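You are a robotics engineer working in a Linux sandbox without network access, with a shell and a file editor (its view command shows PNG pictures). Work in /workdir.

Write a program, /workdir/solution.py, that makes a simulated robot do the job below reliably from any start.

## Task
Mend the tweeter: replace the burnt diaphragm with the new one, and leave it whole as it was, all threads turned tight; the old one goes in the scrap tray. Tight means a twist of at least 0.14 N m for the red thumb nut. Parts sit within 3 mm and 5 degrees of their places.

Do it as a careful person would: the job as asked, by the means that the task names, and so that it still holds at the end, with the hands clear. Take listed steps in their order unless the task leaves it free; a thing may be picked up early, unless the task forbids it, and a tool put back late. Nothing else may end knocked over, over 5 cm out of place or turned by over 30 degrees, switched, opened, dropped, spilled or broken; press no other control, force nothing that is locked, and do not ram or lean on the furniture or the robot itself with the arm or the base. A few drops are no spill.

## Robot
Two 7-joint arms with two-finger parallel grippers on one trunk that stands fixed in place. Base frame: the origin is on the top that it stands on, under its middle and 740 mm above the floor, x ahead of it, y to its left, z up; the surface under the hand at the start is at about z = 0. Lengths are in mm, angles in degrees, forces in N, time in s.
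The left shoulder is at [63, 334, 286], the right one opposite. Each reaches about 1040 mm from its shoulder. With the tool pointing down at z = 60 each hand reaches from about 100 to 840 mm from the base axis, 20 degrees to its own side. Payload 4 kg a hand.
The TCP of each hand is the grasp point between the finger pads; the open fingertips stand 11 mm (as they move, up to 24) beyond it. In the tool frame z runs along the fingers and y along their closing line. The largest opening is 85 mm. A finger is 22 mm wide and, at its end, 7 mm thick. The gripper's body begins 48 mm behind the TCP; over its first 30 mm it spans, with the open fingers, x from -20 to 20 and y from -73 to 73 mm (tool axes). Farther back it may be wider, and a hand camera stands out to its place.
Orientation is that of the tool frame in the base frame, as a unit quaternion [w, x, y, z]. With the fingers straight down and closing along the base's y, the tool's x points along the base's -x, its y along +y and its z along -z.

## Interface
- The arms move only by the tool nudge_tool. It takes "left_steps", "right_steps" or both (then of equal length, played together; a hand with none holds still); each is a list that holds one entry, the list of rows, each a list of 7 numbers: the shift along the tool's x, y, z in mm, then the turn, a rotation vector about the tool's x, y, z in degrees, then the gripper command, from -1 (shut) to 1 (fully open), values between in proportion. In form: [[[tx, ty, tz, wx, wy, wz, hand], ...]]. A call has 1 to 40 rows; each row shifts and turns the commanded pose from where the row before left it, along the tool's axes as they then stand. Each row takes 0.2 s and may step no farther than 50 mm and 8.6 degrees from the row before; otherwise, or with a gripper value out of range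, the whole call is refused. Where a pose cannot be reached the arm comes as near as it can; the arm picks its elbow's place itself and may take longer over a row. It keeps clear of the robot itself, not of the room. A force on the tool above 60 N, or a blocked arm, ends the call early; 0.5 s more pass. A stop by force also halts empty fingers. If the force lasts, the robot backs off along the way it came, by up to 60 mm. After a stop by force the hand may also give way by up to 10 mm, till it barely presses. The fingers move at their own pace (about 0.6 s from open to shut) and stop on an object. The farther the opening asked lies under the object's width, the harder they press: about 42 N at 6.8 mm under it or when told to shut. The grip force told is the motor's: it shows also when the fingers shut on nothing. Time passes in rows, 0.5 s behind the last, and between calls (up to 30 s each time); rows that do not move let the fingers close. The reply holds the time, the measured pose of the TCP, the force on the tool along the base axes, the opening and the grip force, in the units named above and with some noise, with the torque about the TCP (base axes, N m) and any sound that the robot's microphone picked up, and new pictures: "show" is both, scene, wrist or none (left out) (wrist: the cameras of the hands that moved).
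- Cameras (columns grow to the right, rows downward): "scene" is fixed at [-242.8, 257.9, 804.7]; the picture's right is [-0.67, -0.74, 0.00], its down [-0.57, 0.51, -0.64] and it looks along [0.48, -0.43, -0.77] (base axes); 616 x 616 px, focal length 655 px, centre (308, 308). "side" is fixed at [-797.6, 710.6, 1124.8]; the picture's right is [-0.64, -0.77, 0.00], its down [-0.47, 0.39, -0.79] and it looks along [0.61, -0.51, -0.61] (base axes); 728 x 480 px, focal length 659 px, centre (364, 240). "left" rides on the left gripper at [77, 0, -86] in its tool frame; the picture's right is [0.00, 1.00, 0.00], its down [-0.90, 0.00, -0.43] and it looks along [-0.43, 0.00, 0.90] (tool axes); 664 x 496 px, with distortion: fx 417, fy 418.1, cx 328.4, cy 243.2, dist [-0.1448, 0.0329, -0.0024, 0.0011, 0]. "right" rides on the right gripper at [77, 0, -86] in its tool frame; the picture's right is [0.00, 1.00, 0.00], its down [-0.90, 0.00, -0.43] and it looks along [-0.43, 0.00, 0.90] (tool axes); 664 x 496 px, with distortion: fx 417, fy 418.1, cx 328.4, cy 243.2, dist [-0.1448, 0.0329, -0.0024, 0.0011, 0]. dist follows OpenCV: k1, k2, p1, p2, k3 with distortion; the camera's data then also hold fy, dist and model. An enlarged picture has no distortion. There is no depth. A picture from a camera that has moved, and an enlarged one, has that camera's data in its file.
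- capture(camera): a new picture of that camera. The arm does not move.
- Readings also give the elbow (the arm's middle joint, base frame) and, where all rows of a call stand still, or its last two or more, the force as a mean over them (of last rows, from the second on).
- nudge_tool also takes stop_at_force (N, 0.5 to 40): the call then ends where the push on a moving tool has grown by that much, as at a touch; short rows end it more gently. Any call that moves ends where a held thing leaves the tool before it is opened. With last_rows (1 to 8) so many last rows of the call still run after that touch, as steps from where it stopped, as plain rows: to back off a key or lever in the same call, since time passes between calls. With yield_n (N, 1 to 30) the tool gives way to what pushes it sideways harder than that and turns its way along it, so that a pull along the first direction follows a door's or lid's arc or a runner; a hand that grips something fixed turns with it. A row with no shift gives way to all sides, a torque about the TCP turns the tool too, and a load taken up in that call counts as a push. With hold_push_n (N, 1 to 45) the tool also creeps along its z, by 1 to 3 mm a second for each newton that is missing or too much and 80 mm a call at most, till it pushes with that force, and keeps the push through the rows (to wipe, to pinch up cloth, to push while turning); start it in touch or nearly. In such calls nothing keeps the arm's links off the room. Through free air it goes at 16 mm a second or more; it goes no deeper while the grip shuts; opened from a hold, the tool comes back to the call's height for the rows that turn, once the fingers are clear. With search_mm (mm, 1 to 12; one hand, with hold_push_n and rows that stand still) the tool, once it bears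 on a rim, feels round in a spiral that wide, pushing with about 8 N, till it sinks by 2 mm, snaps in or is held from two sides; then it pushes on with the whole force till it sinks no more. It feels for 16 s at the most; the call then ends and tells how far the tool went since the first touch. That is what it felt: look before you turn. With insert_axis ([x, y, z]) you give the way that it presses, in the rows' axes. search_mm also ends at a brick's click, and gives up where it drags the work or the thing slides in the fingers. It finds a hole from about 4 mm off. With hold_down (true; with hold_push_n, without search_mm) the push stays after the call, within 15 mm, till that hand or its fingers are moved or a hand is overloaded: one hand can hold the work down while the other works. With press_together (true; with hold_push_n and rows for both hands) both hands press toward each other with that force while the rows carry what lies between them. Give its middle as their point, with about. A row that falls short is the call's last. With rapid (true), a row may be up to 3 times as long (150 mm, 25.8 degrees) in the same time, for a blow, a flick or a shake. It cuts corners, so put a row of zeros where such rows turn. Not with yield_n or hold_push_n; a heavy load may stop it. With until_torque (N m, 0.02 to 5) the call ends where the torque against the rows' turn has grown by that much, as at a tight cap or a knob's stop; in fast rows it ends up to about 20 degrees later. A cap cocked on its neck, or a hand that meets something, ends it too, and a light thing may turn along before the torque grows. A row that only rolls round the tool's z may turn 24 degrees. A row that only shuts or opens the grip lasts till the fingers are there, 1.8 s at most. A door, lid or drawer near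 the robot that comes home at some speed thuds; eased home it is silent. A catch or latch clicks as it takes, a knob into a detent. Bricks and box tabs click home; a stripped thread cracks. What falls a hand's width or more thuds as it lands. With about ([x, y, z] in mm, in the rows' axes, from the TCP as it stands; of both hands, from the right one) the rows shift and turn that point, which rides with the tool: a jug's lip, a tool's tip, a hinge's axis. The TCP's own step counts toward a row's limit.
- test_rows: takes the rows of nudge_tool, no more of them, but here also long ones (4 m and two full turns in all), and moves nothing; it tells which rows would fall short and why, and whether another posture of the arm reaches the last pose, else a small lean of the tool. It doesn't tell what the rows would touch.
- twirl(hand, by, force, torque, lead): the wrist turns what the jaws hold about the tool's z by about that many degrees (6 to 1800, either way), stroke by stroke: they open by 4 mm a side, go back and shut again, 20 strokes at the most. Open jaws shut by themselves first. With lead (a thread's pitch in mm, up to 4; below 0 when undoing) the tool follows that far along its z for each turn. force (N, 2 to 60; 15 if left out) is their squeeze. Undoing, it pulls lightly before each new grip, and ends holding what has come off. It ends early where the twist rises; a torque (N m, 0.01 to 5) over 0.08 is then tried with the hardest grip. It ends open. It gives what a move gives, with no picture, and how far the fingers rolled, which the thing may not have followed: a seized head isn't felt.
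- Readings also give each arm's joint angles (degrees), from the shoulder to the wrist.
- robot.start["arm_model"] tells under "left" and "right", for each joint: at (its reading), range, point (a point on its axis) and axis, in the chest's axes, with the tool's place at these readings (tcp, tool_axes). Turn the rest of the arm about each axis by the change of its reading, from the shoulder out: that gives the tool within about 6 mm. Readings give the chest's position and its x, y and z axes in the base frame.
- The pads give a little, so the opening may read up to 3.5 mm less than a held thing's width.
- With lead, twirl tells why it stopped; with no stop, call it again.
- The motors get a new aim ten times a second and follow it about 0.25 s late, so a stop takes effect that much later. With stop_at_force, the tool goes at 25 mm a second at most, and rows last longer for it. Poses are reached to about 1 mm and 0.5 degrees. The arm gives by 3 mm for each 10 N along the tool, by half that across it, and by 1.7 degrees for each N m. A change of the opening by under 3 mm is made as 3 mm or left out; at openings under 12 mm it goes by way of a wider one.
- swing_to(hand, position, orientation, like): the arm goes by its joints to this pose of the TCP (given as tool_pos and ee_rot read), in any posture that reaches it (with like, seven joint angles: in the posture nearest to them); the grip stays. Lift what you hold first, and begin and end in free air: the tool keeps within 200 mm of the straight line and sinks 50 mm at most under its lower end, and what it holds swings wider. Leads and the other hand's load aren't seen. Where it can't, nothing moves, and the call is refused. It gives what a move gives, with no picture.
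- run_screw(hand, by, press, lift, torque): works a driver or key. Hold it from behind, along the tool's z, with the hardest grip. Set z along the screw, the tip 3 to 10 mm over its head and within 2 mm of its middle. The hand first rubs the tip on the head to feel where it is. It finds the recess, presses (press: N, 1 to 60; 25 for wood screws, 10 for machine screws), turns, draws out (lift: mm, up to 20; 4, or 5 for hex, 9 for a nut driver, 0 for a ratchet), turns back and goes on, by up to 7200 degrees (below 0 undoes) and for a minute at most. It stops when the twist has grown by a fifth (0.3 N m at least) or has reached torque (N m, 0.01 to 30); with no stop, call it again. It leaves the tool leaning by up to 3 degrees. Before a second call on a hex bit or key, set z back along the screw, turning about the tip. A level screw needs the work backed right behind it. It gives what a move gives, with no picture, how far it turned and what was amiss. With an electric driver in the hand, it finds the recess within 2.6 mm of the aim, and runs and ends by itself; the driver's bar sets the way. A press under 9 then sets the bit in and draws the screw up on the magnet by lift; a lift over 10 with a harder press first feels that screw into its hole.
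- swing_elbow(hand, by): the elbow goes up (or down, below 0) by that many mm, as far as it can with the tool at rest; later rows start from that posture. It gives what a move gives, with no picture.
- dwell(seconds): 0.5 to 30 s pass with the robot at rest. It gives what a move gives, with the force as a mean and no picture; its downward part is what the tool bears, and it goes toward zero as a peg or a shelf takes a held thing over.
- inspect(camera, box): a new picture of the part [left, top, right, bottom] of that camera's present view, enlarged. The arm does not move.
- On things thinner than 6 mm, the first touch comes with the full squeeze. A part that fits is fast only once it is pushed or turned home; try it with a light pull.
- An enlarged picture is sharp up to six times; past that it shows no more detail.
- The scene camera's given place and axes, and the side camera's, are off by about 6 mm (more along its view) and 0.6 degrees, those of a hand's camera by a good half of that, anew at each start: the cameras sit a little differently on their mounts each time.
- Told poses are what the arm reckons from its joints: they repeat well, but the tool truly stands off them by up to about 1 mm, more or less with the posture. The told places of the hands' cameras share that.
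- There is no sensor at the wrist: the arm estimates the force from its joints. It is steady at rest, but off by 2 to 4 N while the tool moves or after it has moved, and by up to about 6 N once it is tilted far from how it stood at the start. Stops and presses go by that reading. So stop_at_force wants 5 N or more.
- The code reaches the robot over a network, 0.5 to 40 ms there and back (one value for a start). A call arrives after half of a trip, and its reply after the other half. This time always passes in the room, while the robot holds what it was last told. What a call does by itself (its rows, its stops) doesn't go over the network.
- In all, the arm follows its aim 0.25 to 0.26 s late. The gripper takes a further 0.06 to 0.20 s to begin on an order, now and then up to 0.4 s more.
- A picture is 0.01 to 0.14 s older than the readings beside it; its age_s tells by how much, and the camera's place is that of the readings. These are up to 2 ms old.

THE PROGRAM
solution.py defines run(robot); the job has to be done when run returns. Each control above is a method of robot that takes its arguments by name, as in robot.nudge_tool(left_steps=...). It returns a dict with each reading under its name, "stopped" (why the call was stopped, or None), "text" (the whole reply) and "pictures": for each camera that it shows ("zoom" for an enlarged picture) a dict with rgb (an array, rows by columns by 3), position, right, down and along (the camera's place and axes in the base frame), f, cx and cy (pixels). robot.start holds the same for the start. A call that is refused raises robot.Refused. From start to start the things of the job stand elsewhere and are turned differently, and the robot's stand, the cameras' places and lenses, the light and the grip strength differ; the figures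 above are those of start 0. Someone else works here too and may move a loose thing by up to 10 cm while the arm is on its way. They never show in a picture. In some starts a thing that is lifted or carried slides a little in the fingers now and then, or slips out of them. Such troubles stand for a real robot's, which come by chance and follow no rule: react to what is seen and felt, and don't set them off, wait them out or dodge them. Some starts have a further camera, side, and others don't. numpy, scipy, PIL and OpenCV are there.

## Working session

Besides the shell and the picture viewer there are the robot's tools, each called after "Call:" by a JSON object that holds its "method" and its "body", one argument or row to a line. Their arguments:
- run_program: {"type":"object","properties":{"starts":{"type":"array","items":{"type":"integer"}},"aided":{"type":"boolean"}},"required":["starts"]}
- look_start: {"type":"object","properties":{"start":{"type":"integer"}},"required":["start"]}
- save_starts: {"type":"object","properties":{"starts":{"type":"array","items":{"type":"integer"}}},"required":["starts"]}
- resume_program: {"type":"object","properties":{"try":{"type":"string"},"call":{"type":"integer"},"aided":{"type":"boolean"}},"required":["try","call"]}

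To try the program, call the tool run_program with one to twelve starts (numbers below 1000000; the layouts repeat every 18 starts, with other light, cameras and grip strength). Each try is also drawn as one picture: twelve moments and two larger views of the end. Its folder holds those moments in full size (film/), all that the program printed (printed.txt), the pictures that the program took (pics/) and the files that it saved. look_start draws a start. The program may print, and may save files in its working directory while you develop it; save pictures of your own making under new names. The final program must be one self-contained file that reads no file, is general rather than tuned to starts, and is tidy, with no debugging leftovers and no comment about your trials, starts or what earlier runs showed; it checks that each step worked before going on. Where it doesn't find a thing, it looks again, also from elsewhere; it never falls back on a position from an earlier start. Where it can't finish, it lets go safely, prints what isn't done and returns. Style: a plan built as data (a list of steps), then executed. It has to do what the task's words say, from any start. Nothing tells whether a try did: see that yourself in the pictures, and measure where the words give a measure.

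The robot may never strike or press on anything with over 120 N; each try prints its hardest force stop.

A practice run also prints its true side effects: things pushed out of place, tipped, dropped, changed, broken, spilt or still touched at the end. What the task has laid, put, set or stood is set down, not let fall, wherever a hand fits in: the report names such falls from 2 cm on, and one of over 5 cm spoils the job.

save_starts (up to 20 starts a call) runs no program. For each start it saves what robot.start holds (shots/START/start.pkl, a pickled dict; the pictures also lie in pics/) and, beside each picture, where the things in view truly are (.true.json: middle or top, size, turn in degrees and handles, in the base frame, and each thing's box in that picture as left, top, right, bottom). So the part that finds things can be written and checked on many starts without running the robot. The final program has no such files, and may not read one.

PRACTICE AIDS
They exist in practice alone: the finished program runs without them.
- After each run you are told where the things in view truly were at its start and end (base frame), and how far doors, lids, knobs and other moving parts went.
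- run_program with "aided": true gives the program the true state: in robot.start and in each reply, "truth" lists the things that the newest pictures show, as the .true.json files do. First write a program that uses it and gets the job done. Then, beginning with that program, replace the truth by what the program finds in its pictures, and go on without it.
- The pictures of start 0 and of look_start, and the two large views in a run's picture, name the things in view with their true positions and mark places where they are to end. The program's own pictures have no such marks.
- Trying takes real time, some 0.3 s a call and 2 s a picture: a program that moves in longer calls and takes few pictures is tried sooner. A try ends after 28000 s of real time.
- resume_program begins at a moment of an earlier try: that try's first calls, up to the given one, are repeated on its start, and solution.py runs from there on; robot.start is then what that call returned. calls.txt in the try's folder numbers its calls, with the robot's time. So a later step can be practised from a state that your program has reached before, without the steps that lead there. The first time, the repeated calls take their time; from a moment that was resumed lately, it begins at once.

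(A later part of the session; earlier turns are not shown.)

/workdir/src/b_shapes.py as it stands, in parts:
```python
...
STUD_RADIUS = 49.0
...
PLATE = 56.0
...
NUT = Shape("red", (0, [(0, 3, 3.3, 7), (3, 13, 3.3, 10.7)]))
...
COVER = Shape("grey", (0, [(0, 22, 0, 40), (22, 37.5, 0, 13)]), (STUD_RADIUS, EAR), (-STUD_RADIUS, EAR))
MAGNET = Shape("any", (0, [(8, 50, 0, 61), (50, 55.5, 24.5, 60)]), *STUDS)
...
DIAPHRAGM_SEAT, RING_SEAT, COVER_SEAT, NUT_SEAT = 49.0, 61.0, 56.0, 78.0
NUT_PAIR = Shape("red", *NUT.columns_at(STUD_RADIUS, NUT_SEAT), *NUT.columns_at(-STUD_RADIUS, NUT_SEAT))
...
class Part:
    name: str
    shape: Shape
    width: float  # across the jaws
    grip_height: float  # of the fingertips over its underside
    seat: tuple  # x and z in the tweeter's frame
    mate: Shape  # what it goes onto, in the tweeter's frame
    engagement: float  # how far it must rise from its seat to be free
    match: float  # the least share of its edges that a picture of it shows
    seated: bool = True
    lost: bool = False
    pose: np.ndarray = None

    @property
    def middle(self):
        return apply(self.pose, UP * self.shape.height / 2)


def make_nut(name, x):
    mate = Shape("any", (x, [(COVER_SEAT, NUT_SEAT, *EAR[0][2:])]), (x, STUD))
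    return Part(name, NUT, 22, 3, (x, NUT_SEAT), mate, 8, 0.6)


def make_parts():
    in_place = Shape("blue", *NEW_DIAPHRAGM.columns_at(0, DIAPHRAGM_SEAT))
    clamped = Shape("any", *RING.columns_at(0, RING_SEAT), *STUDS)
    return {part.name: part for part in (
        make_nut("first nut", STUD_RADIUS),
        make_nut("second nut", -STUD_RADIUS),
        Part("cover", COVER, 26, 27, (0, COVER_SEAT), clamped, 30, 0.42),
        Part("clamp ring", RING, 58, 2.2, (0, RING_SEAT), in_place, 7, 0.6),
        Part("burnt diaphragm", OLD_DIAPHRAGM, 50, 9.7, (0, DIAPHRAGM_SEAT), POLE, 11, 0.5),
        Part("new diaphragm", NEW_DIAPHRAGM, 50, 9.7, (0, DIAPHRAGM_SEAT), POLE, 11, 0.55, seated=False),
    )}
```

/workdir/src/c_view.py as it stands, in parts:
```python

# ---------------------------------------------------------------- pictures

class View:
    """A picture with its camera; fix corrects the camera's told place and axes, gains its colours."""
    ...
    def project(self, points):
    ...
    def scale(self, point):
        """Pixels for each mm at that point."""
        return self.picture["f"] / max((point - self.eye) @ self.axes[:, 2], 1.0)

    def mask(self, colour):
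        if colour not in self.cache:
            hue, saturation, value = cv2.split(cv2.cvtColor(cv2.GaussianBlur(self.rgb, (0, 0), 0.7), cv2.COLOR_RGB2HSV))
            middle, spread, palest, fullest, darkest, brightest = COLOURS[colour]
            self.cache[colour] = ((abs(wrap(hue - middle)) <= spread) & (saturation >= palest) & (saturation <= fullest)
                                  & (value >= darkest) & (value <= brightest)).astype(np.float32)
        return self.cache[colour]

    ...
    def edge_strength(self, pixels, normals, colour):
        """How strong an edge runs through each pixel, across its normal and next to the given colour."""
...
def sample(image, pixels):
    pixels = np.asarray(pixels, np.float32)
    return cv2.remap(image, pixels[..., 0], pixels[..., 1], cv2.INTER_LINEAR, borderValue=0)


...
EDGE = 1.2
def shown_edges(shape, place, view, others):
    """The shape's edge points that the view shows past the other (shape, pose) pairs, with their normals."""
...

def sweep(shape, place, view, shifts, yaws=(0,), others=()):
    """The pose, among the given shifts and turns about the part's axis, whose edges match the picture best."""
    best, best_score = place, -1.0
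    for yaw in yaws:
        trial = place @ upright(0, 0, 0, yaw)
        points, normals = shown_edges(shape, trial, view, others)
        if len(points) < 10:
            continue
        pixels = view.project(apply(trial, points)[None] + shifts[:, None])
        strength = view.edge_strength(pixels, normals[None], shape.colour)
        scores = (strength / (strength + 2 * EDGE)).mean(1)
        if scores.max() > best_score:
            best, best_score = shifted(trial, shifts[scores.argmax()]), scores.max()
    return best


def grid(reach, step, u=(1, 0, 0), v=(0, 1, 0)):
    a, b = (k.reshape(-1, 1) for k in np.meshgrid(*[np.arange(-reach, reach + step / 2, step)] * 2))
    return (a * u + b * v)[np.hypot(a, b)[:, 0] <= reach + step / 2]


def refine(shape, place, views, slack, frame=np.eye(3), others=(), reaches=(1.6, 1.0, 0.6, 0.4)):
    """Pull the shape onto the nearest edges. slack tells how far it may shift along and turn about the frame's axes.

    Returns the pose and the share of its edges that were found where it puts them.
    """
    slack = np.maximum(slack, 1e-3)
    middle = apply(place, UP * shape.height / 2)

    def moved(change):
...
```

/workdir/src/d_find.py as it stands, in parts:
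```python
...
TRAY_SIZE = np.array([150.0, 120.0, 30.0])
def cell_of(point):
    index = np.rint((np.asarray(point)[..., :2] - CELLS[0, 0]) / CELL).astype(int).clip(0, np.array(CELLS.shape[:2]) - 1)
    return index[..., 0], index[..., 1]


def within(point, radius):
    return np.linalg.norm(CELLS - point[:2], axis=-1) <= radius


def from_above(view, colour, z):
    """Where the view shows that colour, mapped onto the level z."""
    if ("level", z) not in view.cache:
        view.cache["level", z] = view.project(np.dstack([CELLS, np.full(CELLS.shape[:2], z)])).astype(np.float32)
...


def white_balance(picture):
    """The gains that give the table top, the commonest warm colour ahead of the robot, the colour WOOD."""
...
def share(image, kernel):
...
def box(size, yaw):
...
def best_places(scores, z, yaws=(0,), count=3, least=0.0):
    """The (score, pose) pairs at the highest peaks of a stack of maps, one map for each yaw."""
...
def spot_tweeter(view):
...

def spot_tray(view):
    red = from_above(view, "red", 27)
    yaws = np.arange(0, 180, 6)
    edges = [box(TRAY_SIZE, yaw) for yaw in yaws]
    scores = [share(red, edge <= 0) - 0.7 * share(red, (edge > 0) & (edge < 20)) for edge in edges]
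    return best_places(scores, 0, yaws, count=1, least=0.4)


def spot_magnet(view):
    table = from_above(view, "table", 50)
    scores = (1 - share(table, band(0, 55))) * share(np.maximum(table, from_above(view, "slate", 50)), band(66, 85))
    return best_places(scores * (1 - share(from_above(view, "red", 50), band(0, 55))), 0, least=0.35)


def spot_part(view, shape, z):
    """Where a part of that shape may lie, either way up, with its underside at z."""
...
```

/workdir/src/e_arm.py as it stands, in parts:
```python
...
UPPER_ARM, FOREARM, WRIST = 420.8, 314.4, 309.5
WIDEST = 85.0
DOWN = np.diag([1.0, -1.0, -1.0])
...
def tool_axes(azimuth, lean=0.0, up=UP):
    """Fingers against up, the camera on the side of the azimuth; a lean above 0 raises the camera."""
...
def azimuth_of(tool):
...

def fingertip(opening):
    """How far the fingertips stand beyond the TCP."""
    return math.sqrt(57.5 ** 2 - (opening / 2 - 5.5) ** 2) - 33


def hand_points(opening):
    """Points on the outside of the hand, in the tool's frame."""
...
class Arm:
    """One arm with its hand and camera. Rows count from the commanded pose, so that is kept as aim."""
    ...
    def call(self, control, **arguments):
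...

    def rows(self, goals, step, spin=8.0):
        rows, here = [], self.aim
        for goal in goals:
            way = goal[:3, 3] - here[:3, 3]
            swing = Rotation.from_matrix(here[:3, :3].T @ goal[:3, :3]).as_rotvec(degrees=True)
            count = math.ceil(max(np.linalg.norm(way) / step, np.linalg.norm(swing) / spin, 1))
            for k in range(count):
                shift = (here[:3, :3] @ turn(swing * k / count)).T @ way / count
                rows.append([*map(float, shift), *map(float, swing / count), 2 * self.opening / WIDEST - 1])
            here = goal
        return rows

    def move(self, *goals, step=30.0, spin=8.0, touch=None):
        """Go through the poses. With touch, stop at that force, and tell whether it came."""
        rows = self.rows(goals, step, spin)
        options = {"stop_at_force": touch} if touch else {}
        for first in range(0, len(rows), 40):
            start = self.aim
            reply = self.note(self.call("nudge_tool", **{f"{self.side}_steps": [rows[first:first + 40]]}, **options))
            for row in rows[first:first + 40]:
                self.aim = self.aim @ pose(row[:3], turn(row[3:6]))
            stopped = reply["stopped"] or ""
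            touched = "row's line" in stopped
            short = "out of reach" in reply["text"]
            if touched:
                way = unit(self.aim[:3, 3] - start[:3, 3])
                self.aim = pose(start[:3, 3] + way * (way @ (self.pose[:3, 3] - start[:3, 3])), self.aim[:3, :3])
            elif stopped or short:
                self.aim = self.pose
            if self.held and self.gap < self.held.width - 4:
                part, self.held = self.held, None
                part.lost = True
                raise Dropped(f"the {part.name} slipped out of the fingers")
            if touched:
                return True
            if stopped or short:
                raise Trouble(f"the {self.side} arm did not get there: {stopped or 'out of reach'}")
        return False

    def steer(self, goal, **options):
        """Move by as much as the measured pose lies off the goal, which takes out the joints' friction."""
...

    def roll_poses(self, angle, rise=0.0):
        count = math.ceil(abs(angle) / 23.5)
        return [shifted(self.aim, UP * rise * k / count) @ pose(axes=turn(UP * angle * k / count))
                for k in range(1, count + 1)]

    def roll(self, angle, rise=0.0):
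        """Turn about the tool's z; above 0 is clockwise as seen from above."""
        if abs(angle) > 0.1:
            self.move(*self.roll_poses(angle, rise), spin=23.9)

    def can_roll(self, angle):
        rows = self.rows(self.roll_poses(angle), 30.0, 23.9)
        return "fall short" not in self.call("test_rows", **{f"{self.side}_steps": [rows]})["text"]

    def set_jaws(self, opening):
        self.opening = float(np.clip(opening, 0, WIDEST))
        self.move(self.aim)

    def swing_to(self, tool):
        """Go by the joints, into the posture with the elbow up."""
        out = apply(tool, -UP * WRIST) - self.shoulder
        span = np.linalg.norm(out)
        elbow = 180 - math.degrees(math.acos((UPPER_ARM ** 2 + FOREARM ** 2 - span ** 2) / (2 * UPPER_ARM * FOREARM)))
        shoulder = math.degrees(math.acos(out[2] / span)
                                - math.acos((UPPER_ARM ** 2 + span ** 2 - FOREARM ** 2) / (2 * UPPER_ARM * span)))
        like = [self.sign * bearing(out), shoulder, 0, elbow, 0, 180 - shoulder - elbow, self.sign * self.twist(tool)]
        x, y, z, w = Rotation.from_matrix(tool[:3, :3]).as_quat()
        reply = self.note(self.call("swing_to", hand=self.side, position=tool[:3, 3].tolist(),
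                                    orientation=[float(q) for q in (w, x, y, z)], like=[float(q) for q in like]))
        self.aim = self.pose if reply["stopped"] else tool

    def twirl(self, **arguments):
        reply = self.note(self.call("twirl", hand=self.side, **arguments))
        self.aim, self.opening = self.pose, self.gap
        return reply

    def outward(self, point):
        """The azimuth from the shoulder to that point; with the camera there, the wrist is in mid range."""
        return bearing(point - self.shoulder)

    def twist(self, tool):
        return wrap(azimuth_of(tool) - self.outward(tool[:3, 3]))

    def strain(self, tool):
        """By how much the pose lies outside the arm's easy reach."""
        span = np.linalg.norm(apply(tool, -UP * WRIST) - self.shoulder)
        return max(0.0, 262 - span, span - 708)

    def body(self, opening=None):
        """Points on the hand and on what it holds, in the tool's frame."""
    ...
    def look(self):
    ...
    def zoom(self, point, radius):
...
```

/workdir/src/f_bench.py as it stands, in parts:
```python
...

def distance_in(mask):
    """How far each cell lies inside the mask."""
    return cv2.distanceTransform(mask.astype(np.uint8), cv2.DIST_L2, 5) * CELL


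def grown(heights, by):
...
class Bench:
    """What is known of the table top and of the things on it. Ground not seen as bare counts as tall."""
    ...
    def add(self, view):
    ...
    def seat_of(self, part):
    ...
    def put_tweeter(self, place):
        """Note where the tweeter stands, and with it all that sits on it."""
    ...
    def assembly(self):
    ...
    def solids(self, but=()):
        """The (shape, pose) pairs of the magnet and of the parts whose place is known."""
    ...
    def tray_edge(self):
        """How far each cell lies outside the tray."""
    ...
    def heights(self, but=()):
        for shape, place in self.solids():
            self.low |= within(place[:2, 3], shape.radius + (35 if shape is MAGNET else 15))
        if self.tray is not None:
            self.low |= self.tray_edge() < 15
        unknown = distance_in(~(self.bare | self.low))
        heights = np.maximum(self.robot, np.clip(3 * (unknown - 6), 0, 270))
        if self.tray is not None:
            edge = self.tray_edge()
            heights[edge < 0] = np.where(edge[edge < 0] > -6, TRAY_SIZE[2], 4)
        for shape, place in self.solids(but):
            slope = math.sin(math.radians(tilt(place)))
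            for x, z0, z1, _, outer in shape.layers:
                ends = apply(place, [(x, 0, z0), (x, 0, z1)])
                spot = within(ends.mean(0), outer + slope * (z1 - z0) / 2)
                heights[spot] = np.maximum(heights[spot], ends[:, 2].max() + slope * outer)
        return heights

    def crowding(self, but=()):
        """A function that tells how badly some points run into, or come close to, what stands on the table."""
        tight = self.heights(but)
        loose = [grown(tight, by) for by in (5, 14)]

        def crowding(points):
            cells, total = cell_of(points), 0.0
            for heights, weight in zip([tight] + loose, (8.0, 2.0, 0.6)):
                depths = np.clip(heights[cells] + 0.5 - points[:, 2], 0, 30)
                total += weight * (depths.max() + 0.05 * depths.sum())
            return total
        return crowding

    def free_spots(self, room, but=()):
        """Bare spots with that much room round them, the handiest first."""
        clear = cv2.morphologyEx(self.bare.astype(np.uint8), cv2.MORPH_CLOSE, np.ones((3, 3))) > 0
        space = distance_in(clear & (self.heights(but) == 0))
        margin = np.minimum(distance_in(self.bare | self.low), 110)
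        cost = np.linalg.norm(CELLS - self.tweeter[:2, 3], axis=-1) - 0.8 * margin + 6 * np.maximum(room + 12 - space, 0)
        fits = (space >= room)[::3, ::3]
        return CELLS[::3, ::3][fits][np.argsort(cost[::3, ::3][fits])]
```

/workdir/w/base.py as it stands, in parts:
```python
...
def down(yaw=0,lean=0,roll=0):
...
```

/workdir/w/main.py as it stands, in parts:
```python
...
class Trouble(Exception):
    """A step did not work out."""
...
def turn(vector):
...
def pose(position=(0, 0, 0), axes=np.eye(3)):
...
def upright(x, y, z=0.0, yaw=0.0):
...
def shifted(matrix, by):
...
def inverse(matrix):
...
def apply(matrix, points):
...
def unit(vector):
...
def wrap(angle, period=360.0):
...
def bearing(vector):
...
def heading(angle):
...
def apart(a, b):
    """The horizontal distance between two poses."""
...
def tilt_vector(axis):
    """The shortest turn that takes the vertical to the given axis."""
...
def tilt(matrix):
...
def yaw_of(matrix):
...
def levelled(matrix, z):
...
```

```bash
cd /workdir && python3 - <<'E'
s=open('src/c_view.py').read()
i=s.index('def sweep'); j=s.index('def grid')
s=s[:i]+'''def sweep(shape, place, views, shifts, yaws=(0,), others=()):
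    """The pose, among the given shifts and turns about the part's axis, whose edges match the pictures best."""
    best, best_score = place, -1.0
    for yaw in sorted(yaws, key=abs):
        trial = place @ upright(0, 0, 0, yaw)
        scores = np.zeros(len(shifts))
        for view in views:
            points, normals = shown_edges(shape, trial, view, others)
            if len(points) >= 10:
                pixels = view.project(apply(trial, points)[None] + shifts[:, None])
                strength = view.edge_strength(pixels, normals[None], shape.colour)
                scores += (strength / (strength + 2 * EDGE)).mean(1)
        if scores.max() > best_score + 1e-3:
            best, best_score = shifted(trial, shifts[scores.argmax()]), scores.max()
    return best


'''+s[j:]
s=s.replace('''def refine(''','''def layered(shifts, direction, depths):
    return np.vstack([shifts + depth * direction for depth in depths])


def refine(''')
s+='''

def fit_lying(shape, middle, views, others):
    """The pose of a part near that middle, however it lies: upright, leaning, on its side or upside down."""
    slants = [(0, 1), (15, 6), (32, 8), (90, 12), (148, 8), (165, 6), (180, 1)]
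    shifts = layered(grid(4.5, 1.5), UP, np.arange(-6, 6.1, 1.5))
    fits = []
    for slant, count in slants:
        for direction in np.arange(count) * 360 / count:
            axes = turn(heading(direction) * slant)
            place = pose(middle - axes[:, 2] * shape.height / 2, axes)
            if not shape.round:
                place = sweep(shape, place, views, layered(grid(4, 2), UP, (-4, 0, 4)), range(-90, 90, 6), others)
            place = sweep(shape, place, views, shifts, others=others)
            slack = (4, 4, 4, 12, 12, 12)
            fits.append(refine(shape, place, views, slack, others=others, reaches=(2.5, 1.8, 1.2, 0.8, 0.5)))
    return max(fits, key=lambda fit: fit[1])


def blob_middle(shape, near, views):
    """Where near that point the views agree on a patch of the shape's colour and size."""
    points = layered(grid(24, 2) + (*near[:2], 0), UP, np.arange(4, 105, 2))
    scores = np.ones(len(points))
    for view in views:
        size = 0.6 * shape.layers[shape.layers[:, 0] == 0, 4].max() * view.scale(near) / 4
        small = cv2.resize(view.mask(shape.colour), None, fx=0.25, fy=0.25, interpolation=cv2.INTER_AREA)
        patch = cv2.GaussianBlur(small, (0, 0), 1.3 * size) - cv2.GaussianBlur(small, (0, 0), 2.4 * size)
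        scores *= np.maximum(sample(patch, (view.project(points)[:, None] - 1.5) / 4)[:, 0], 0)
    return points[scores.argmax()]


def calibrate(sightings):
    """The fix of a hand camera that makes its sightings (view, pose) of the nut pair agree, and the tweeter's pose."""
    nuts = np.array([(side * STUD_RADIUS, 0, NUT_SEAT + NUT.height) for side in (1, -1)])
    seen = [(apply(place, nuts) - view.eye) @ view.axes for view, place in sightings]
    told = [View(view.picture) for view, _ in sightings]

    def misses(guess):
        fix, world = guess[:6], apply(upright(guess[6], guess[7], 0, guess[8]), nuts)
        errors = [(((world - view.eye) @ view.axes - fix[:3]) @ turn(fix[3:]) - local) / (0.3, 0.3, 0.7)
                  for view, local in zip(told, seen)]
        return np.concatenate([np.ravel(errors), fix / (3, 3, 5, 0.35, 0.35, 0.35)])

    last = sightings[-1][1]
    result = least_squares(misses, [0] * 6 + [*last[:2, 3], yaw_of(last)])
    return result.x[:6], upright(*result.x[6:8], 0, result.x[8]), float(abs(result.fun[:-6]).max())
'''
open('src/c_view.py','w').write(s)

s=open('src/d_find.py').read()
i=s.index('def spot_tray'); j=s.index('def spot_magnet')
s=s[:i]+'''def spot_tray(view):
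    evidence = from_above(view, "red", 28) - from_above(view, "table", 28)
    yaws = np.arange(0, 180, 4)
    edges = [box(TRAY_SIZE, yaw) for yaw in yaws]
    scores = [share(evidence, edge <= 0) - 0.5 * share(evidence, (edge > 0) & (edge < 20)) for edge in edges]
    return best_places(scores, 0, yaws, count=1, least=0.55)


'''+s[j:]
open('src/d_find.py','w').write(s)

s=open('src/b_shapes.py').read()
s=s.replace('Part(name, NUT, 22, 3, (x','Part(name, NUT, 22, 4, (x')
s=s.replace('''    lost: bool = False
''','''    lost: bool = False  # its pose is only a hint of where to look
''')
open('src/b_shapes.py','w').write(s)

s=open('src/e_arm.py').read()
s=s.replace('''                rows.append([*map(float, shift), *map(float, swing / count), 2 * self.opening / WIDEST - 1])''',
'''                rows.append(np.round([*shift, *swing / count, 2 * self.opening / WIDEST - 1], 4).tolist())''')
s=s.replace('''    def rows(self, goals, step, spin=8.0):''','''    def rows(self, goals, step=30.0):''')
s=s.replace('''            count = math.ceil(max(''','''            spin = 23.9 if np.linalg.norm(way) + np.linalg.norm(swing[:2]) < 1e-5 else 8.0
            count = math.ceil(max(''')
s=s.replace("def move(self, *goals, step=30.0, spin=8.0, touch=None)","def move(self, *goals, step=30.0, touch=None)").replace("self.rows(goals, step, spin)","self.rows(goals, step)")
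i=s.index('    def roll_poses'); j=s.index('    def set_jaws')
s=s[:i]+'''    def roll(self, angle, rise=0.0):
        """Turn about the tool's z, clockwise as seen from above, and rise half way."""
        middle = rolled(self.aim, angle / 2)
        lifted = [shifted(middle, UP * rise)] if rise else []
        self.move(middle, *lifted, shifted(rolled(middle, angle / 2), UP * rise))

    def free_roll(self, tool, direction):
        """How far the tool can roll that way from this pose without the arm meeting a limit or the robot."""
        for angle in (160, 135, 110, 85, 60, 35):
            rows = self.rows([tool, rolled(tool, direction * angle)])
            if "fall short" not in self.call("test_rows", **{f"{self.side}_steps": [rows]})["text"]:
                return angle
        return 0

'''+s[j:]
s=s.replace('''def fingertip(''','''def rolled(tool, angle):
    return tool @ pose(axes=turn(UP * angle))


def fingertip(''')
s=s.replace('''        span = np.linalg.norm(apply(tool, -UP * WRIST) - self.shoulder)
        return max(0.0, 262 - span, span - 708)
''','''        out = apply(tool, -UP * WRIST) - self.shoulder
        span = np.linalg.norm(out)
        return max(0.0, 262 - span, span - 708, 200 - np.linalg.norm(out[:2]))

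    def path(self, goal):
        """Poses along the straight way to the goal; the wrist turns the way round that keeps off its limits."""
        start = self.aim
        way = goal[:3, 3] - start[:3, 3]
        twists = self.twist(start), self.twist(goal)
        slants = tilt_vector(-start[:3, 2]), tilt_vector(-goal[:3, 2])
        swing = abs(twists[1] - twists[0]) + np.linalg.norm(slants[1] - slants[0])
        poses = []
        for done in np.linspace(0, 1, 1 + math.ceil(max(np.linalg.norm(way) / 22, swing / 6.5, 1))):
            point = start[:3, 3] + done * way
            azimuth = self.outward(point) + twists[0] + done * (twists[1] - twists[0])
            poses.append(pose(point, turn(slants[0] + done * (slants[1] - slants[0])) @ tool_axes(azimuth)))
        return poses

    def held_lean(self):
        """The lean of the tool at which the held part stands upright."""
        return math.degrees(math.atan2(self.grip[0, 2], -self.grip[2, 2]))
''')
open('src/e_arm.py','w').write(s)

s=open('src/f_bench.py').read()
s=s.replace('''        heights = np.maximum(self.robot, np.clip(3 * (unknown - 6), 0, 270))
''','''        heights = np.clip(3 * (unknown - 6), 0, TALLEST)
''').replace("tight = self.heights(but)","tight = np.maximum(self.heights(but), self.robot)").replace("(self.heights(but) == 0))","(self.heights(but) + self.robot == 0))")
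s=s.replace('''def distance_in''','''TALLEST = 270.0


def distance_in''')
open('src/f_bench.py','w').write(s)
E
cat > src/g_job.py <<'E'


# ---------------------------------------------------------------- moving, looking, picking and placing

HOVER = 45.0
FAR_VIEW, NEAR_VIEW = 440.0, 185.0
LEAST_LEAN, MOST_LEAN = -32.0, 66.0


class Worker:
    """The robot's basic skills. One arm works at a time while the other is parked."""

    def __init__(self, robot):
        self.robot = robot
        self.arms = [Arm(robot, "left"), Arm(robot, "right")]
        self.arm = self.main = None
        self.bench = Bench([arm.shoulder for arm in self.arms])
        self.parts = self.bench.parts
        self.tweeter_lost = False

    def arm_for(self, point):
        return min(self.arms, key=lambda arm: abs(np.linalg.norm((point - arm.shoulder)[:2]) - 490))

    def use(self, arm, point):
        """Park the other arm, turned farther aside if the work lies close by it."""
        if arm is self.arm:
            return
        idle, = (other for other in self.arms if other is not arm)
        aside = 60 if np.linalg.norm((point - idle.shoulder)[:2]) < 380 else 25
        for each, azimuth, z in ((idle, -idle.sign * aside, 450), (arm, arm.sign * 25, 380)):
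            each.opening = WIDEST
            each.rise(max(0.0, 345 - each.aim[2, 3]))
            each.swing_to(pose((*(each.shoulder + 300 * heading(azimuth))[:2], z), tool_axes(azimuth)))
        self.arm = arm

    def choose(self, options, opening, but=()):
        """The handiest of the (tool pose, cost) options, by reach and by room for the hand."""
        arm, crowding, points = self.arm, self.bench.crowding(but), hand_points(opening)

        def cost(option):
            tool, own = option
            twist = abs(arm.twist(tool))
            return own + 4 * arm.strain(tool) + 0.06 * twist + 2 * max(0.0, twist - 125) + crowding(apply(tool, points))
        return min(options, key=cost)[0]

    def travel(self, goal):
        """Go there no higher than it takes to clear what stands on the way."""
        arm = self.arm
        points, heights = arm.body(), self.bench.heights()
        fingers = points[:, 2] > -50
        floor = np.maximum(grown(heights, 15) + 10, HOVER - 3)
        path = arm.path(goal)
        lifts = []
        for tool in path:
            world = apply(tool, points)
            needed = np.where(fingers, floor[cell_of(world)], heights[cell_of(world)]) - world[:, 2]
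            lifts.append(max(0.0, min(needed.max(), TALLEST + 50 - tool[2, 3])))
        lifts = [max(lifts[max(k - 1, 0):k + 2]) for k in range(len(lifts))]
        poses = [shifted(tool, UP * lift) for tool, lift in zip(path, lifts)]
        arm.move(*poses[0 if lifts[0] else 1:], *([goal] if lifts[-1] else []))

    def face(self, point, distance, azimuths=None, leans=(25, 12, 0, 38)):
        """Aim the hand's camera at the point from that far."""
        arm, options = self.arm, []
        for azimuth in arm.outward(point) + np.arange(-120, 121, 20) if azimuths is None else azimuths:
            for lean in leans:
                axes = tool_axes(azimuth, lean)
                sight = apply(arm.mount, distance * unit(np.array([0, -0.08, 1])))
                options.append((pose(point - axes @ sight, axes), 0.3 * abs(lean - leans[0])))
        arm.opening = WIDEST
        self.travel(self.choose(options, WIDEST))

    def overview(self, point):
        self.face(np.array([*point[:2], 0.0]), FAR_VIEW)
        view = self.arm.look()
        self.bench.add(view)
        return view

    def two_views(self, point, radius):
        """Close pictures of the point from two sides."""
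        self.face(point, NEAR_VIEW, leans=(0, 12, 25))
        first, azimuth = self.arm.zoom(point, radius), azimuth_of(self.arm.aim)
        self.face(point, NEAR_VIEW, azimuth + np.array([-110, -90, -70, 70, 90, 110]), (0, 12, -12, 25))
        return [first, self.arm.zoom(point, radius)]

    def fixed_views(self):
        cameras = [name for name in ("scene", "side") if name in self.robot.start["pictures"]]
        pictures = [self.robot.capture(camera=name)["pictures"][name] for name in cameras]
        return [View(picture, gains=white_balance(picture)) for picture in pictures]

    def search(self, spot, hint):
        """Yield the poses that spot sees: first from over the hint, then where the fixed cameras point, then all round."""
        def lookouts():
            if hint is not None:
                yield hint
            sightings = [sighting for view in self.fixed_views() for sighting in spot(view)]
            yield from (place[:3, 3] for _, place in sorted(sightings, key=lambda sighting: -sighting[0])[:3])
            middle = self.arm.aim[:3, 3] if hint is None else hint
            yield from (middle + reach * heading(angle) for reach in (120, 300) for angle in range(0, 360, 60))

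        tried = []
        for point in lookouts():
            if point[0] < 80 or not 150 < np.linalg.norm((point - self.arm.shoulder)[:2]) < 900:
                continue
            try:
                view = self.overview(point)
            except Trouble:
                continue
            tall = distance_in(~(self.bench.bare | self.bench.low))
            for _, place in sorted(spot(view), key=lambda sighting: -sighting[0]):
                if tall[cell_of(place[:3, 3])] < 75 and sum(apart(place, other) < 15 for other in tried) < 2:
                    tried.append(place)
                    yield place

    def find_tweeter_again(self):
        bench, shape = self.bench, self.bench.assembly()
        self.use(self.main, bench.tweeter[:3, 3])
        for place in self.search(spot_magnet, bench.tweeter[:3, 3]):
            bench.put_tweeter(upright(*place[:2, 3], 0, yaw_of(bench.tweeter)))
            views = self.two_views(apply(place, UP * PLATE), 85)
            place = sweep(shape, bench.tweeter, views, grid(14, 0.8))
            place = sweep(shape, place, views, grid(1.6, 0.8), np.arange(-180, 180, 1.5))
            place, match = refine(shape, place, views, (3, 3, 0.5, 0, 0, 3))
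            if match > 0.42:
                bench.put_tweeter(place)
                self.tweeter_lost = False
                return
        raise Trouble("the tweeter is nowhere to be seen")

    def find_tray(self, hint=None):
        for place in self.search(spot_tray, hint):
            self.bench.tray = place
            return
        raise Trouble("the scrap tray is nowhere to be seen")

    def spotter(self, part):
        """A function that spots the part in a view, and no like part that is known to lie elsewhere."""
        twins = [other.pose for other in self.parts.values() if other is not part and other.shape is part.shape
                 and not other.lost]

        def spot(view):
            sightings = spot_part(view, part.shape, 0) + spot_part(view, part.shape, PLATE + 10)
            sights = [(twin[:3, 3], view.project(apply(twin, UP * 8))) for twin in twins]
            return [(score, place) for score, place in sightings if all(
                np.linalg.norm(view.project(apply(place, UP * 8)) - pixel) > 12 * view.scale(at) for at, pixel in sights)]
        return spot

    def examine(self, part, point):
        """Work out from two sides how the part lies near that point, if it does."""
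        point = np.array([*point[:2], max(point[2], min(self.bench.heights([part])[cell_of(point)], 90)) + 8])
        views = self.two_views(point, part.shape.radius + 38)
        others = self.bench.solids(but=[part])
        place, match = fit_lying(part.shape, blob_middle(part.shape, point, views), views, others)
        if match < 0.85 * part.match:
            return False
        lowest = apply(place, part.shape.rims)[:, 2].min()
        part.pose = levelled(place, 0) if tilt(place) < 4 and lowest < 2 else place
        part.lost = False
        return True

    def find(self, part):
        for place in self.search(self.spotter(part), None if part.pose is None else part.middle):
            self.bench.low |= within(place[:2, 3], part.shape.radius + 15)
            if self.examine(part, place[:3, 3]):
                return
        raise Trouble(f"the {part.name} is nowhere to be seen")

    def measure(self, part, reach=9.0):
        """Fit the part where it is believed to lie, from where the hand is. Returns its pose, or None."""
        view = self.arm.zoom(part.middle, part.shape.radius + reach + 6)
        others = self.bench.solids(but=[part])
        place = sweep(part.shape, part.pose, [view], grid(reach, 0.6), (0,) if part.shape.round else range(-6, 7, 2), others)
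        place, match = refine(part.shape, place, [view], (3, 3, 0.1, 0.1, 0.1, 3), others=others)
        return place if match >= part.match else None

    def grasps(self, part):
        """The (tool pose, cost) options for taking the part as it lies."""
        axis, slant = part.pose[:3, 2], tilt(part.pose)
        outward, yaw = self.arm.outward(part.middle), yaw_of(part.pose)
        azimuths, leans, up = outward + np.arange(-135, 136, 15), (0, 8, -8, 16, -16, 24, -24, 32), UP
        low = apply(part.pose, UP * part.grip_height)
        if slant < 45:
            up = axis
            if not part.shape.round:
                azimuths = (yaw + 90, yaw - 90)
            elif part.seated:
                azimuths = (outward,) if part.shape is NUT else (yaw, yaw + 180)
        else:
            bottom = apply(part.pose, part.shape.rims)[:, 2].min()
            low = np.array([*part.middle[:2], max(bottom + 2.5, part.middle[2] - 12)])
            if slant < 160:
                azimuths = (bearing(axis), bearing(axis) + 180)
            leans = (LEAST_LEAN, -24, -16, -8, 0, 8, 16)
        options = []
        for azimuth in azimuths:
            for lean in (0,) if part.seated else leans:
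                axes = tool_axes(azimuth, lean, up)
                pad = low + up * 11 * (math.cos(math.radians(lean)) + abs(math.sin(math.radians(lean))))
                tool = pose(pad - axes[:, 2] * (fingertip(part.width) - 11), axes)
                held_lean = math.degrees(math.atan2(axis @ axes[:, 0], -axis @ axes[:, 2]))
                beyond = max(0.0, held_lean - MOST_LEAN, LEAST_LEAN - held_lean)
                options.append((tool, 1.5 * (abs(lean) if slant < 45 else beyond)))
        return options

    def reach_for(self, part):
        """Bring the open fingers round the part, after a last look at it."""
        opening = part.width + (12 if part.shape is NUT else 16)
        for _ in range(5):
            if part.seated and self.tweeter_lost:
                self.find_tweeter_again()
            if part.lost:
                self.find(part)
            self.use(self.arm_to_take(part), part.middle)
            arm = self.arm
            tool = self.choose(self.grasps(part), opening, but=[part])
            arm.opening = opening
            self.travel(shifted(tool, UP * HOVER))
            place = self.measure(part)
            if place is not None and (part.seated or apart(place, part.pose) < 7):
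                break
            self.tweeter_lost |= part.seated
            part.lost = not part.seated
        else:
            raise Trouble(f"the {part.name} can't be made out")
        if part.seated:
            spin = 0 if part.shape.round else wrap(yaw_of(place) - yaw_of(self.bench.tweeter), 180)
            self.bench.put_tweeter(shifted(self.bench.tweeter @ upright(0, 0, 0, spin), place[:3, 3] - part.pose[:3, 3]))
        part.pose = place
        tool = min((option for option, _ in self.grasps(part)), key=lambda option: np.linalg.norm(option - tool))
        if arm.move(shifted(tool, UP * 7), step=5, touch=8) or arm.steer(tool, step=3.5, touch=8):
            if arm.pose[2, 3] > tool[2, 3] + 2.5:
                part.lost = not part.seated
                raise Trouble(f"the fingers met something on their way to the {part.name}")
        return tool

    def arm_to_take(self, part):
        """The main arm, unless only the other one reaches the part."""
        distance = np.linalg.norm((part.middle - self.main.shoulder)[:2])
        return self.main if 150 < distance < 800 else self.arm_for(part.middle)

    def close_on(self, part, squeeze=7.0):
        self.arm.set_jaws(part.width - squeeze)
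        if not part.width - 3.5 < self.arm.gap < part.width + 2.5:
            self.tweeter_lost |= part.seated
            part.lost = not part.seated
            raise Trouble(f"the jaws did not close on the {part.name}")

    def hold(self, part):
        """Note that the part now goes with the hand; the jaws have centred and squared it."""
        arm = self.arm
        grip = inverse(arm.pose) @ part.pose
        middle = apply(grip, UP * part.shape.height / 2) * (1, 0, 1)
        axis = unit(grip[:3, 2] * (1, 0, 1))
        axes = turn(np.degrees(np.cross(grip[:3, 2], axis))) @ grip[:3, :3]
        arm.held, arm.grip = part, pose(middle - axis * part.shape.height / 2, axes)
        part.seated = False

    def pick(self, part):
        self.reach_for(part)
        self.close_on(part)
        rise = part.engagement + 6 if part.seated else 10
        self.hold(part)
        self.arm.rise(rise, step=8)

    def check_grip(self):
        """See how the part now lies between the fingers, as it may have slid."""
        arm, part = self.arm, self.arm.held
        view = arm.zoom(part.middle, part.shape.radius + 10)
        frame, spin = arm.pose[:3, :3], 0 if part.shape.round else 3
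        place, match = refine(part.shape, part.pose, [view], (1, 1, 0.1, 0.1, 0.1, spin), frame)
        if match < part.match or np.linalg.norm(place[:3, 3] - part.pose[:3, 3]) > 1.0:
            fits = []
            for pitch in range(-24, 25, 6):
                axes = turn(frame[:, 1] * pitch) @ part.pose[:3, :3]
                place = pose(part.middle - axes[:, 2] * part.shape.height / 2, axes)
                yaws = (0,) if part.shape.round else range(-9, 10, 3)
                place = sweep(part.shape, place, [view], grid(9, 0.6, frame[:, 0], frame[:, 2]), yaws)
                fits.append(refine(part.shape, place, [view], (4, 1, 4, 0.1, 6, spin), frame))
            place, match = max(fits, key=lambda fit: fit[1])
            if match < 0.85 * part.match:
                raise Trouble(f"the {part.name} can't be made out between the fingers")
        arm.grip = inverse(arm.pose) @ place
        part.pose = place

    def tool_over(self, point, azimuth, lean):
        """The tool's pose at which the held part's middle is over the point and its lowest edge at the point's height."""
        arm = self.arm
        carried = pose(axes=tool_axes(azimuth, lean)) @ arm.grip
        middle = apply(carried, UP * arm.held.shape.height / 2)
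        lowest = apply(carried, arm.held.shape.rims)[:, 2].min()
        return pose(point - (*middle[:2], lowest), tool_axes(azimuth, lean))

    def lower(self, tool, beyond=4.0):
        """Sink straight down to that pose and on till something bears. Returns how far above the pose that was."""
        arm = self.arm
        if not arm.move(shifted(arm.aim, UP * (tool[2, 3] - beyond - arm.pose[2, 3])), step=2, touch=5):
            return -math.inf
        return arm.pose[2, 3] - tool[2, 3]

    def let_go(self):
        arm, part = self.arm, self.arm.held
        arm.held = None
        arm.set_jaws(part.width + 12)
        arm.rise(HOVER, step=15)
        return part

    def set_down(self, options, support):
        """Lower the held part by the handiest of the options, and let go once it rests."""
        arm, part = self.arm, self.arm.held
        tool = self.choose(options, part.width + 12, but=[part])
        self.travel(shifted(tool, UP * (HOVER - 2)))
        touched = arm.move(shifted(tool, UP * 8), step=5, touch=6)
        early = arm.pose[2, 3] - tool[2, 3] if touched else self.lower(tool, beyond=9)
        if not -8 < early < 12:
            self.bench.bare[within(part.middle, part.shape.radius)] = False
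            arm.rise(HOVER)
            raise Trouble(f"the {part.name} found no rest there")
        self.let_go()
        part.lost = tilt(part.pose) > 20 or abs(early) > 3
        if not part.lost:
            part.pose = levelled(part.pose, support)

    def set_aside(self):
        """Put the held part on a bare spot, upright or as near to that as the wrist allows."""
        arm, part = self.arm, self.arm.held
        wanted = arm.held_lean()
        lean = next((float(np.clip(angle, LEAST_LEAN, MOST_LEAN)) for angle, slack in (
            (wanted, 28), (wanted - math.copysign(90, wanted), 6), (wrap(wanted + 180), 30))
            if LEAST_LEAN - slack <= angle <= MOST_LEAN + slack), 0.0)
        room = 70 if abs(wanted) > 45 else part.shape.radius + (20 if part.shape is NUT else 14)
        spots = [spot for spot in self.bench.free_spots(room, but=[part])
                 if all(290 < np.linalg.norm(spot - each.shoulder[:2]) < 640 for each in (arm, self.main))]
        if not spots:
            self.overview(self.bench.tweeter[:3, 3])
            raise Trouble(f"no room to put the {part.name} down")
        self.set_down([(self.tool_over(np.array([*spot, 0]), arm.outward(np.array([*spot, 0])) + twist, lean), 0.3 * rank)
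                       for rank, spot in enumerate(spots[:40:4]) for twist in range(-120, 121, 20)], 0)

    def recover(self):
        """After trouble: put down what is held, open the fingers and draw back."""
        arm = self.arm
        if arm is None:
            return
        for _ in range(3):
            try:
                if arm.held:
                    arm.rise(arm.held.engagement, step=8)
                    self.set_aside()
                else:
                    arm.set_jaws(max(arm.opening, arm.gap + 10))
                    arm.rise(max(0.0, min(HOVER, 200 - arm.aim[2, 3])), step=15)
                return
            except Trouble as trouble:
                print(f"  {trouble}")
E
cat > src/h_steps.py <<'E'


# ---------------------------------------------------------------- the steps of the repair

THREAD = 6.0 * 360  # the turn that takes a nut from its seat to the end of its stud; the pitch is 1 mm
TIGHT = 0.28  # N m, twice the least that counts as tight


class Repair(Worker):
    """The steps. Each may be run again after trouble, and goes on from how things then stand."""

    def find_tweeter(self):
        sightings = [sighting for view in self.fixed_views() for sighting in spot_tweeter(view)]
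        hint = max(sightings, key=lambda sighting: sighting[0])[1][:3, 3] if sightings else None
        ahead = np.array([350.0, 0, 0])
        self.use(self.arm_for(ahead if hint is None else hint), ahead if hint is None else hint)
        for place in self.search(spot_tweeter, hint):
            self.main = self.arm_for(place[:3, 3])
            self.use(self.main, place[:3, 3])
            if self.calibrate_on(place):
                return
        raise Trouble("the tweeter is nowhere to be seen")

    def calibrate_on(self, place):
        """Look at the two nuts from several sides, which tells their place and the camera's true mounting."""
        arm, sightings = self.arm, []
        for distance, twists in ((FAR_VIEW - 80, None), (NEAR_VIEW, (0,)), (NEAR_VIEW, (110, 90, 70)),
                                 (NEAR_VIEW, (-110, -90, -70))):
            top = apply(place, UP * (NUT_SEAT + NUT.height))
            if twists is None:
                self.overview(top)
            else:
                self.face(top, distance, arm.outward(top) + np.array(twists), (0,))
            view = arm.zoom(top, 72)
            shifts = layered(grid(11, 1), unit(view.eye - top), np.arange(-12, 13, 4))
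            place = sweep(NUT_PAIR, place, [view], shifts, range(-8, 9, 2) if not sightings else (-1, 0, 1))
            place, match = refine(NUT_PAIR, place, [view], (5, 5, 8, 0.5, 0.5, 3))
            if match < 0.5:
                return False
            sightings.append((view, place))
            fix, place, miss = calibrate(sightings)
            if miss > 6:
                return False
            arm.fix = fix
            self.bench.tweeter = None
            self.bench.put_tweeter(place)
            self.bench.add(arm.look())
        return True

    def find_the_rest(self):
        new = self.parts["new diaphragm"]
        self.find_tray()
        for place in self.search(self.spotter(new), None):
            new.pose, new.lost = place, True
            return
        raise Trouble("the new diaphragm is nowhere to be seen")

    def pulls_free(self):
        """Pull lightly on the gripped nut, and tell whether it follows."""
        arm = self.arm
        start = arm.aim
        arm.move(shifted(arm.aim, UP * 3.6))
        free = arm.aim[2, 3] - arm.pose[2, 3] < 1.6
        if not free:
            arm.move(start)
        return free

    def stroke_ends(self, tool):
        """The least and the most twist of the wrist at that pose over a nut."""
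        ends = -self.arm.free_roll(tool, 1), self.arm.free_roll(tool, -1)
        if ends[1] - ends[0] < 60:
            raise Trouble("the wrist has no room to turn the nut")
        return ends

    def regrip(self, nut, twist):
        self.arm.set_jaws(nut.width + 8)
        self.arm.roll(self.arm.twist(self.arm.aim) - twist)
        self.close_on(nut)

    def unscrew(self, name):
        nut = self.parts[name]
        if nut.seated:
            tool = self.reach_for(nut)
            arm = self.arm
            arm.move(tool)
            least, most = self.stroke_ends(tool)
            self.close_on(nut, squeeze=nut.width)
            turned = 360 * (nut.pose[2, 3] - NUT_SEAT)
            while True:
                angle = most - arm.twist(arm.aim)
                if turned < THREAD:
                    angle = min(angle, THREAD + 90 - turned)
                rise = np.clip(THREAD - turned, 0, angle) / 360
                arm.roll(-angle, rise)
                turned += angle
                nut.pose = shifted(nut.pose, UP * rise)
                if turned > THREAD - 250 and self.pulls_free():
                    break
                if turned > 2 * THREAD:
                    raise Trouble(f"the {name} doesn't come off")
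                self.regrip(nut, least)
            nut.pose = shifted(nut.pose, UP * 3.6)
            self.hold(nut)
            arm.rise(10, step=8)
            self.set_aside()
        self.clear_away(nut)

    def take_off(self, name):
        part = self.parts[name]
        if part.seated:
            self.pick(part)
            self.set_aside()
        self.clear_away(part)

    def clear_away(self, part):
        """Make sure that the part lies on the table, out of the way of the work on the tweeter."""
        for _ in range(3):
            if part.lost:
                self.find(part)
            if apart(part.pose, self.bench.tweeter) > MAGNET.radius and part.middle[2] < 45:
                return
            self.pick(part)
            self.set_aside()
        raise Trouble(f"the {part.name} is still on the tweeter")

    def in_tray(self, part):
        return self.bench.tray_edge()[cell_of(part.middle)] < -20 and part.middle[2] < TRAY_SIZE[2] + 5

    def scrap(self, name):
        part, bench = self.parts[name], self.bench
        if part.lost:
            self.find(part)
            self.find_tray(bench.tray[:3, 3])
        if self.in_tray(part):
            return
        self.pick(part)
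        arm = self.arm
        for _ in range(3):
            options = [(self.tool_over(apply(bench.tray, (x, y, 4)), arm.outward(bench.tray[:3, 3]) + twist,
                                       arm.held_lean() + lean), abs(lean) + 0.3 * math.hypot(x, y))
                       for x in (-24, -12, 0, 12, 24) for y in (-12, 0, 12) for twist in range(-90, 91, 15)
                       for lean in (0, -8, -16, -24, 8, 16)]
            tool = self.choose(options, part.width + 12, but=[part])
            self.travel(shifted(tool, UP * 95))
            sightings = spot_tray(arm.look())
            if not sightings:
                self.set_aside()
                self.find_tray(bench.tray[:3, 3])
                raise Trouble("the scrap tray had been moved")
            moved = apart(bench.tray, sightings[0][1]) > 9 or abs(wrap(yaw_of(inverse(bench.tray) @ sightings[0][1]), 180)) > 12
            if not moved:
                break
            bench.tray = sightings[0][1]
        self.set_down([(tool, 0)], 4)
        place = self.measure(part, reach=14)
        part.lost = place is None
        if part.lost:
            raise Trouble(f"the {name} is not where it was put")
        part.pose = place
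        if not self.in_tray(part):
            raise Trouble(f"the {name} is not in the tray")

    def pick_upright(self, part):
        """End with the part held level in the main hand, by way of the table if it lies awkwardly."""
        for _ in range(6):
            self.pick(part)
            if self.arm is self.main and abs(self.arm.held_lean()) < 5:
                return
            self.set_aside()
        raise Trouble(f"the {part.name} won't stand upright")

    def line_up(self, part, azimuth, z):
        """Look past the held part at what it goes onto. Returns the tool's pose for the part's underside at z there."""
        arm, bench = self.arm, self.bench

        def goal():
            spin = 0 if part.shape.round else wrap(
                yaw_of(bench.tweeter) - yaw_of(pose(axes=tool_axes(azimuth, arm.held_lean())) @ arm.grip), 180)
            return self.tool_over(np.array([*bench.seat_of(part)[:2, 3], z]), azimuth + spin, arm.held_lean())

        back, rise = {NUT: (4, 30), COVER: (60, 72)}.get(part.shape, (48, 48))
        self.travel(shifted(goal(), UP * rise - back * heading(azimuth)))
        self.check_grip()
        if abs(arm.held_lean()) > 10:
            raise Trouble(f"the {part.name} has turned between the fingers")
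        seat = apply(bench.seat_of(part), UP * 5)
        view = arm.zoom(seat, {NUT: 22, COVER: 66}.get(part.shape, 42))
        others, spin = [(part.shape, part.pose)], 0 if part.shape.round else 3
        place = sweep(part.mate, bench.tweeter, [view], grid(8, 0.5), np.arange(-2 * spin, 2 * spin + 1), others)
        place, match = refine(part.mate, place, [view], (3, 3, 0.1, 0, 0, spin), others=others)
        if match < 0.45:
            self.tweeter_lost = True
            raise Trouble(f"the seat of the {part.name} is not where it was")
        bench.put_tweeter(place)
        return goal()

    def land(self, tool, engagement):
        """Come down on that pose in short steps, each aimed anew. Returns how far above it the part bears."""
        self.arm.move(pose((*tool[:2, 3], self.arm.aim[2, 3]), tool[:3, :3]))
        for above in (12, 7.5, 4.5, 2):
            if self.arm.steer(shifted(tool, UP * (engagement + above)), step=4, touch=6):
                return self.arm.pose[2, 3] - tool[2, 3]
        return self.lower(tool)

    def put_on(self, name):
        part = self.parts[name]
        if self.tweeter_lost:
            self.find_tweeter_again()
        if not part.seated:
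            self.pick_upright(part)
            arm = self.arm
            seat = self.bench.seat_of(part)
            yaw = yaw_of(seat) + (0 if part.shape.round else 90)
            options = [(self.tool_over(seat[:3, 3], yaw + side, 0), 0) for side in (0, 180)]
            azimuth = azimuth_of(self.choose(options, part.width + 12, but=[part]))
            for miss in ((0, 0), (1, 0), (-1, 0), (0, 1), (0, -1)):
                tool = self.line_up(part, azimuth, part.seat[1])
                if abs(self.land(tool @ pose((*miss, 0)), part.engagement)) < 2.8:
                    break
                arm.move(shifted(arm.aim, UP * (tool[2, 3] + part.engagement + 8 - arm.aim[2, 3])), step=8)
            else:
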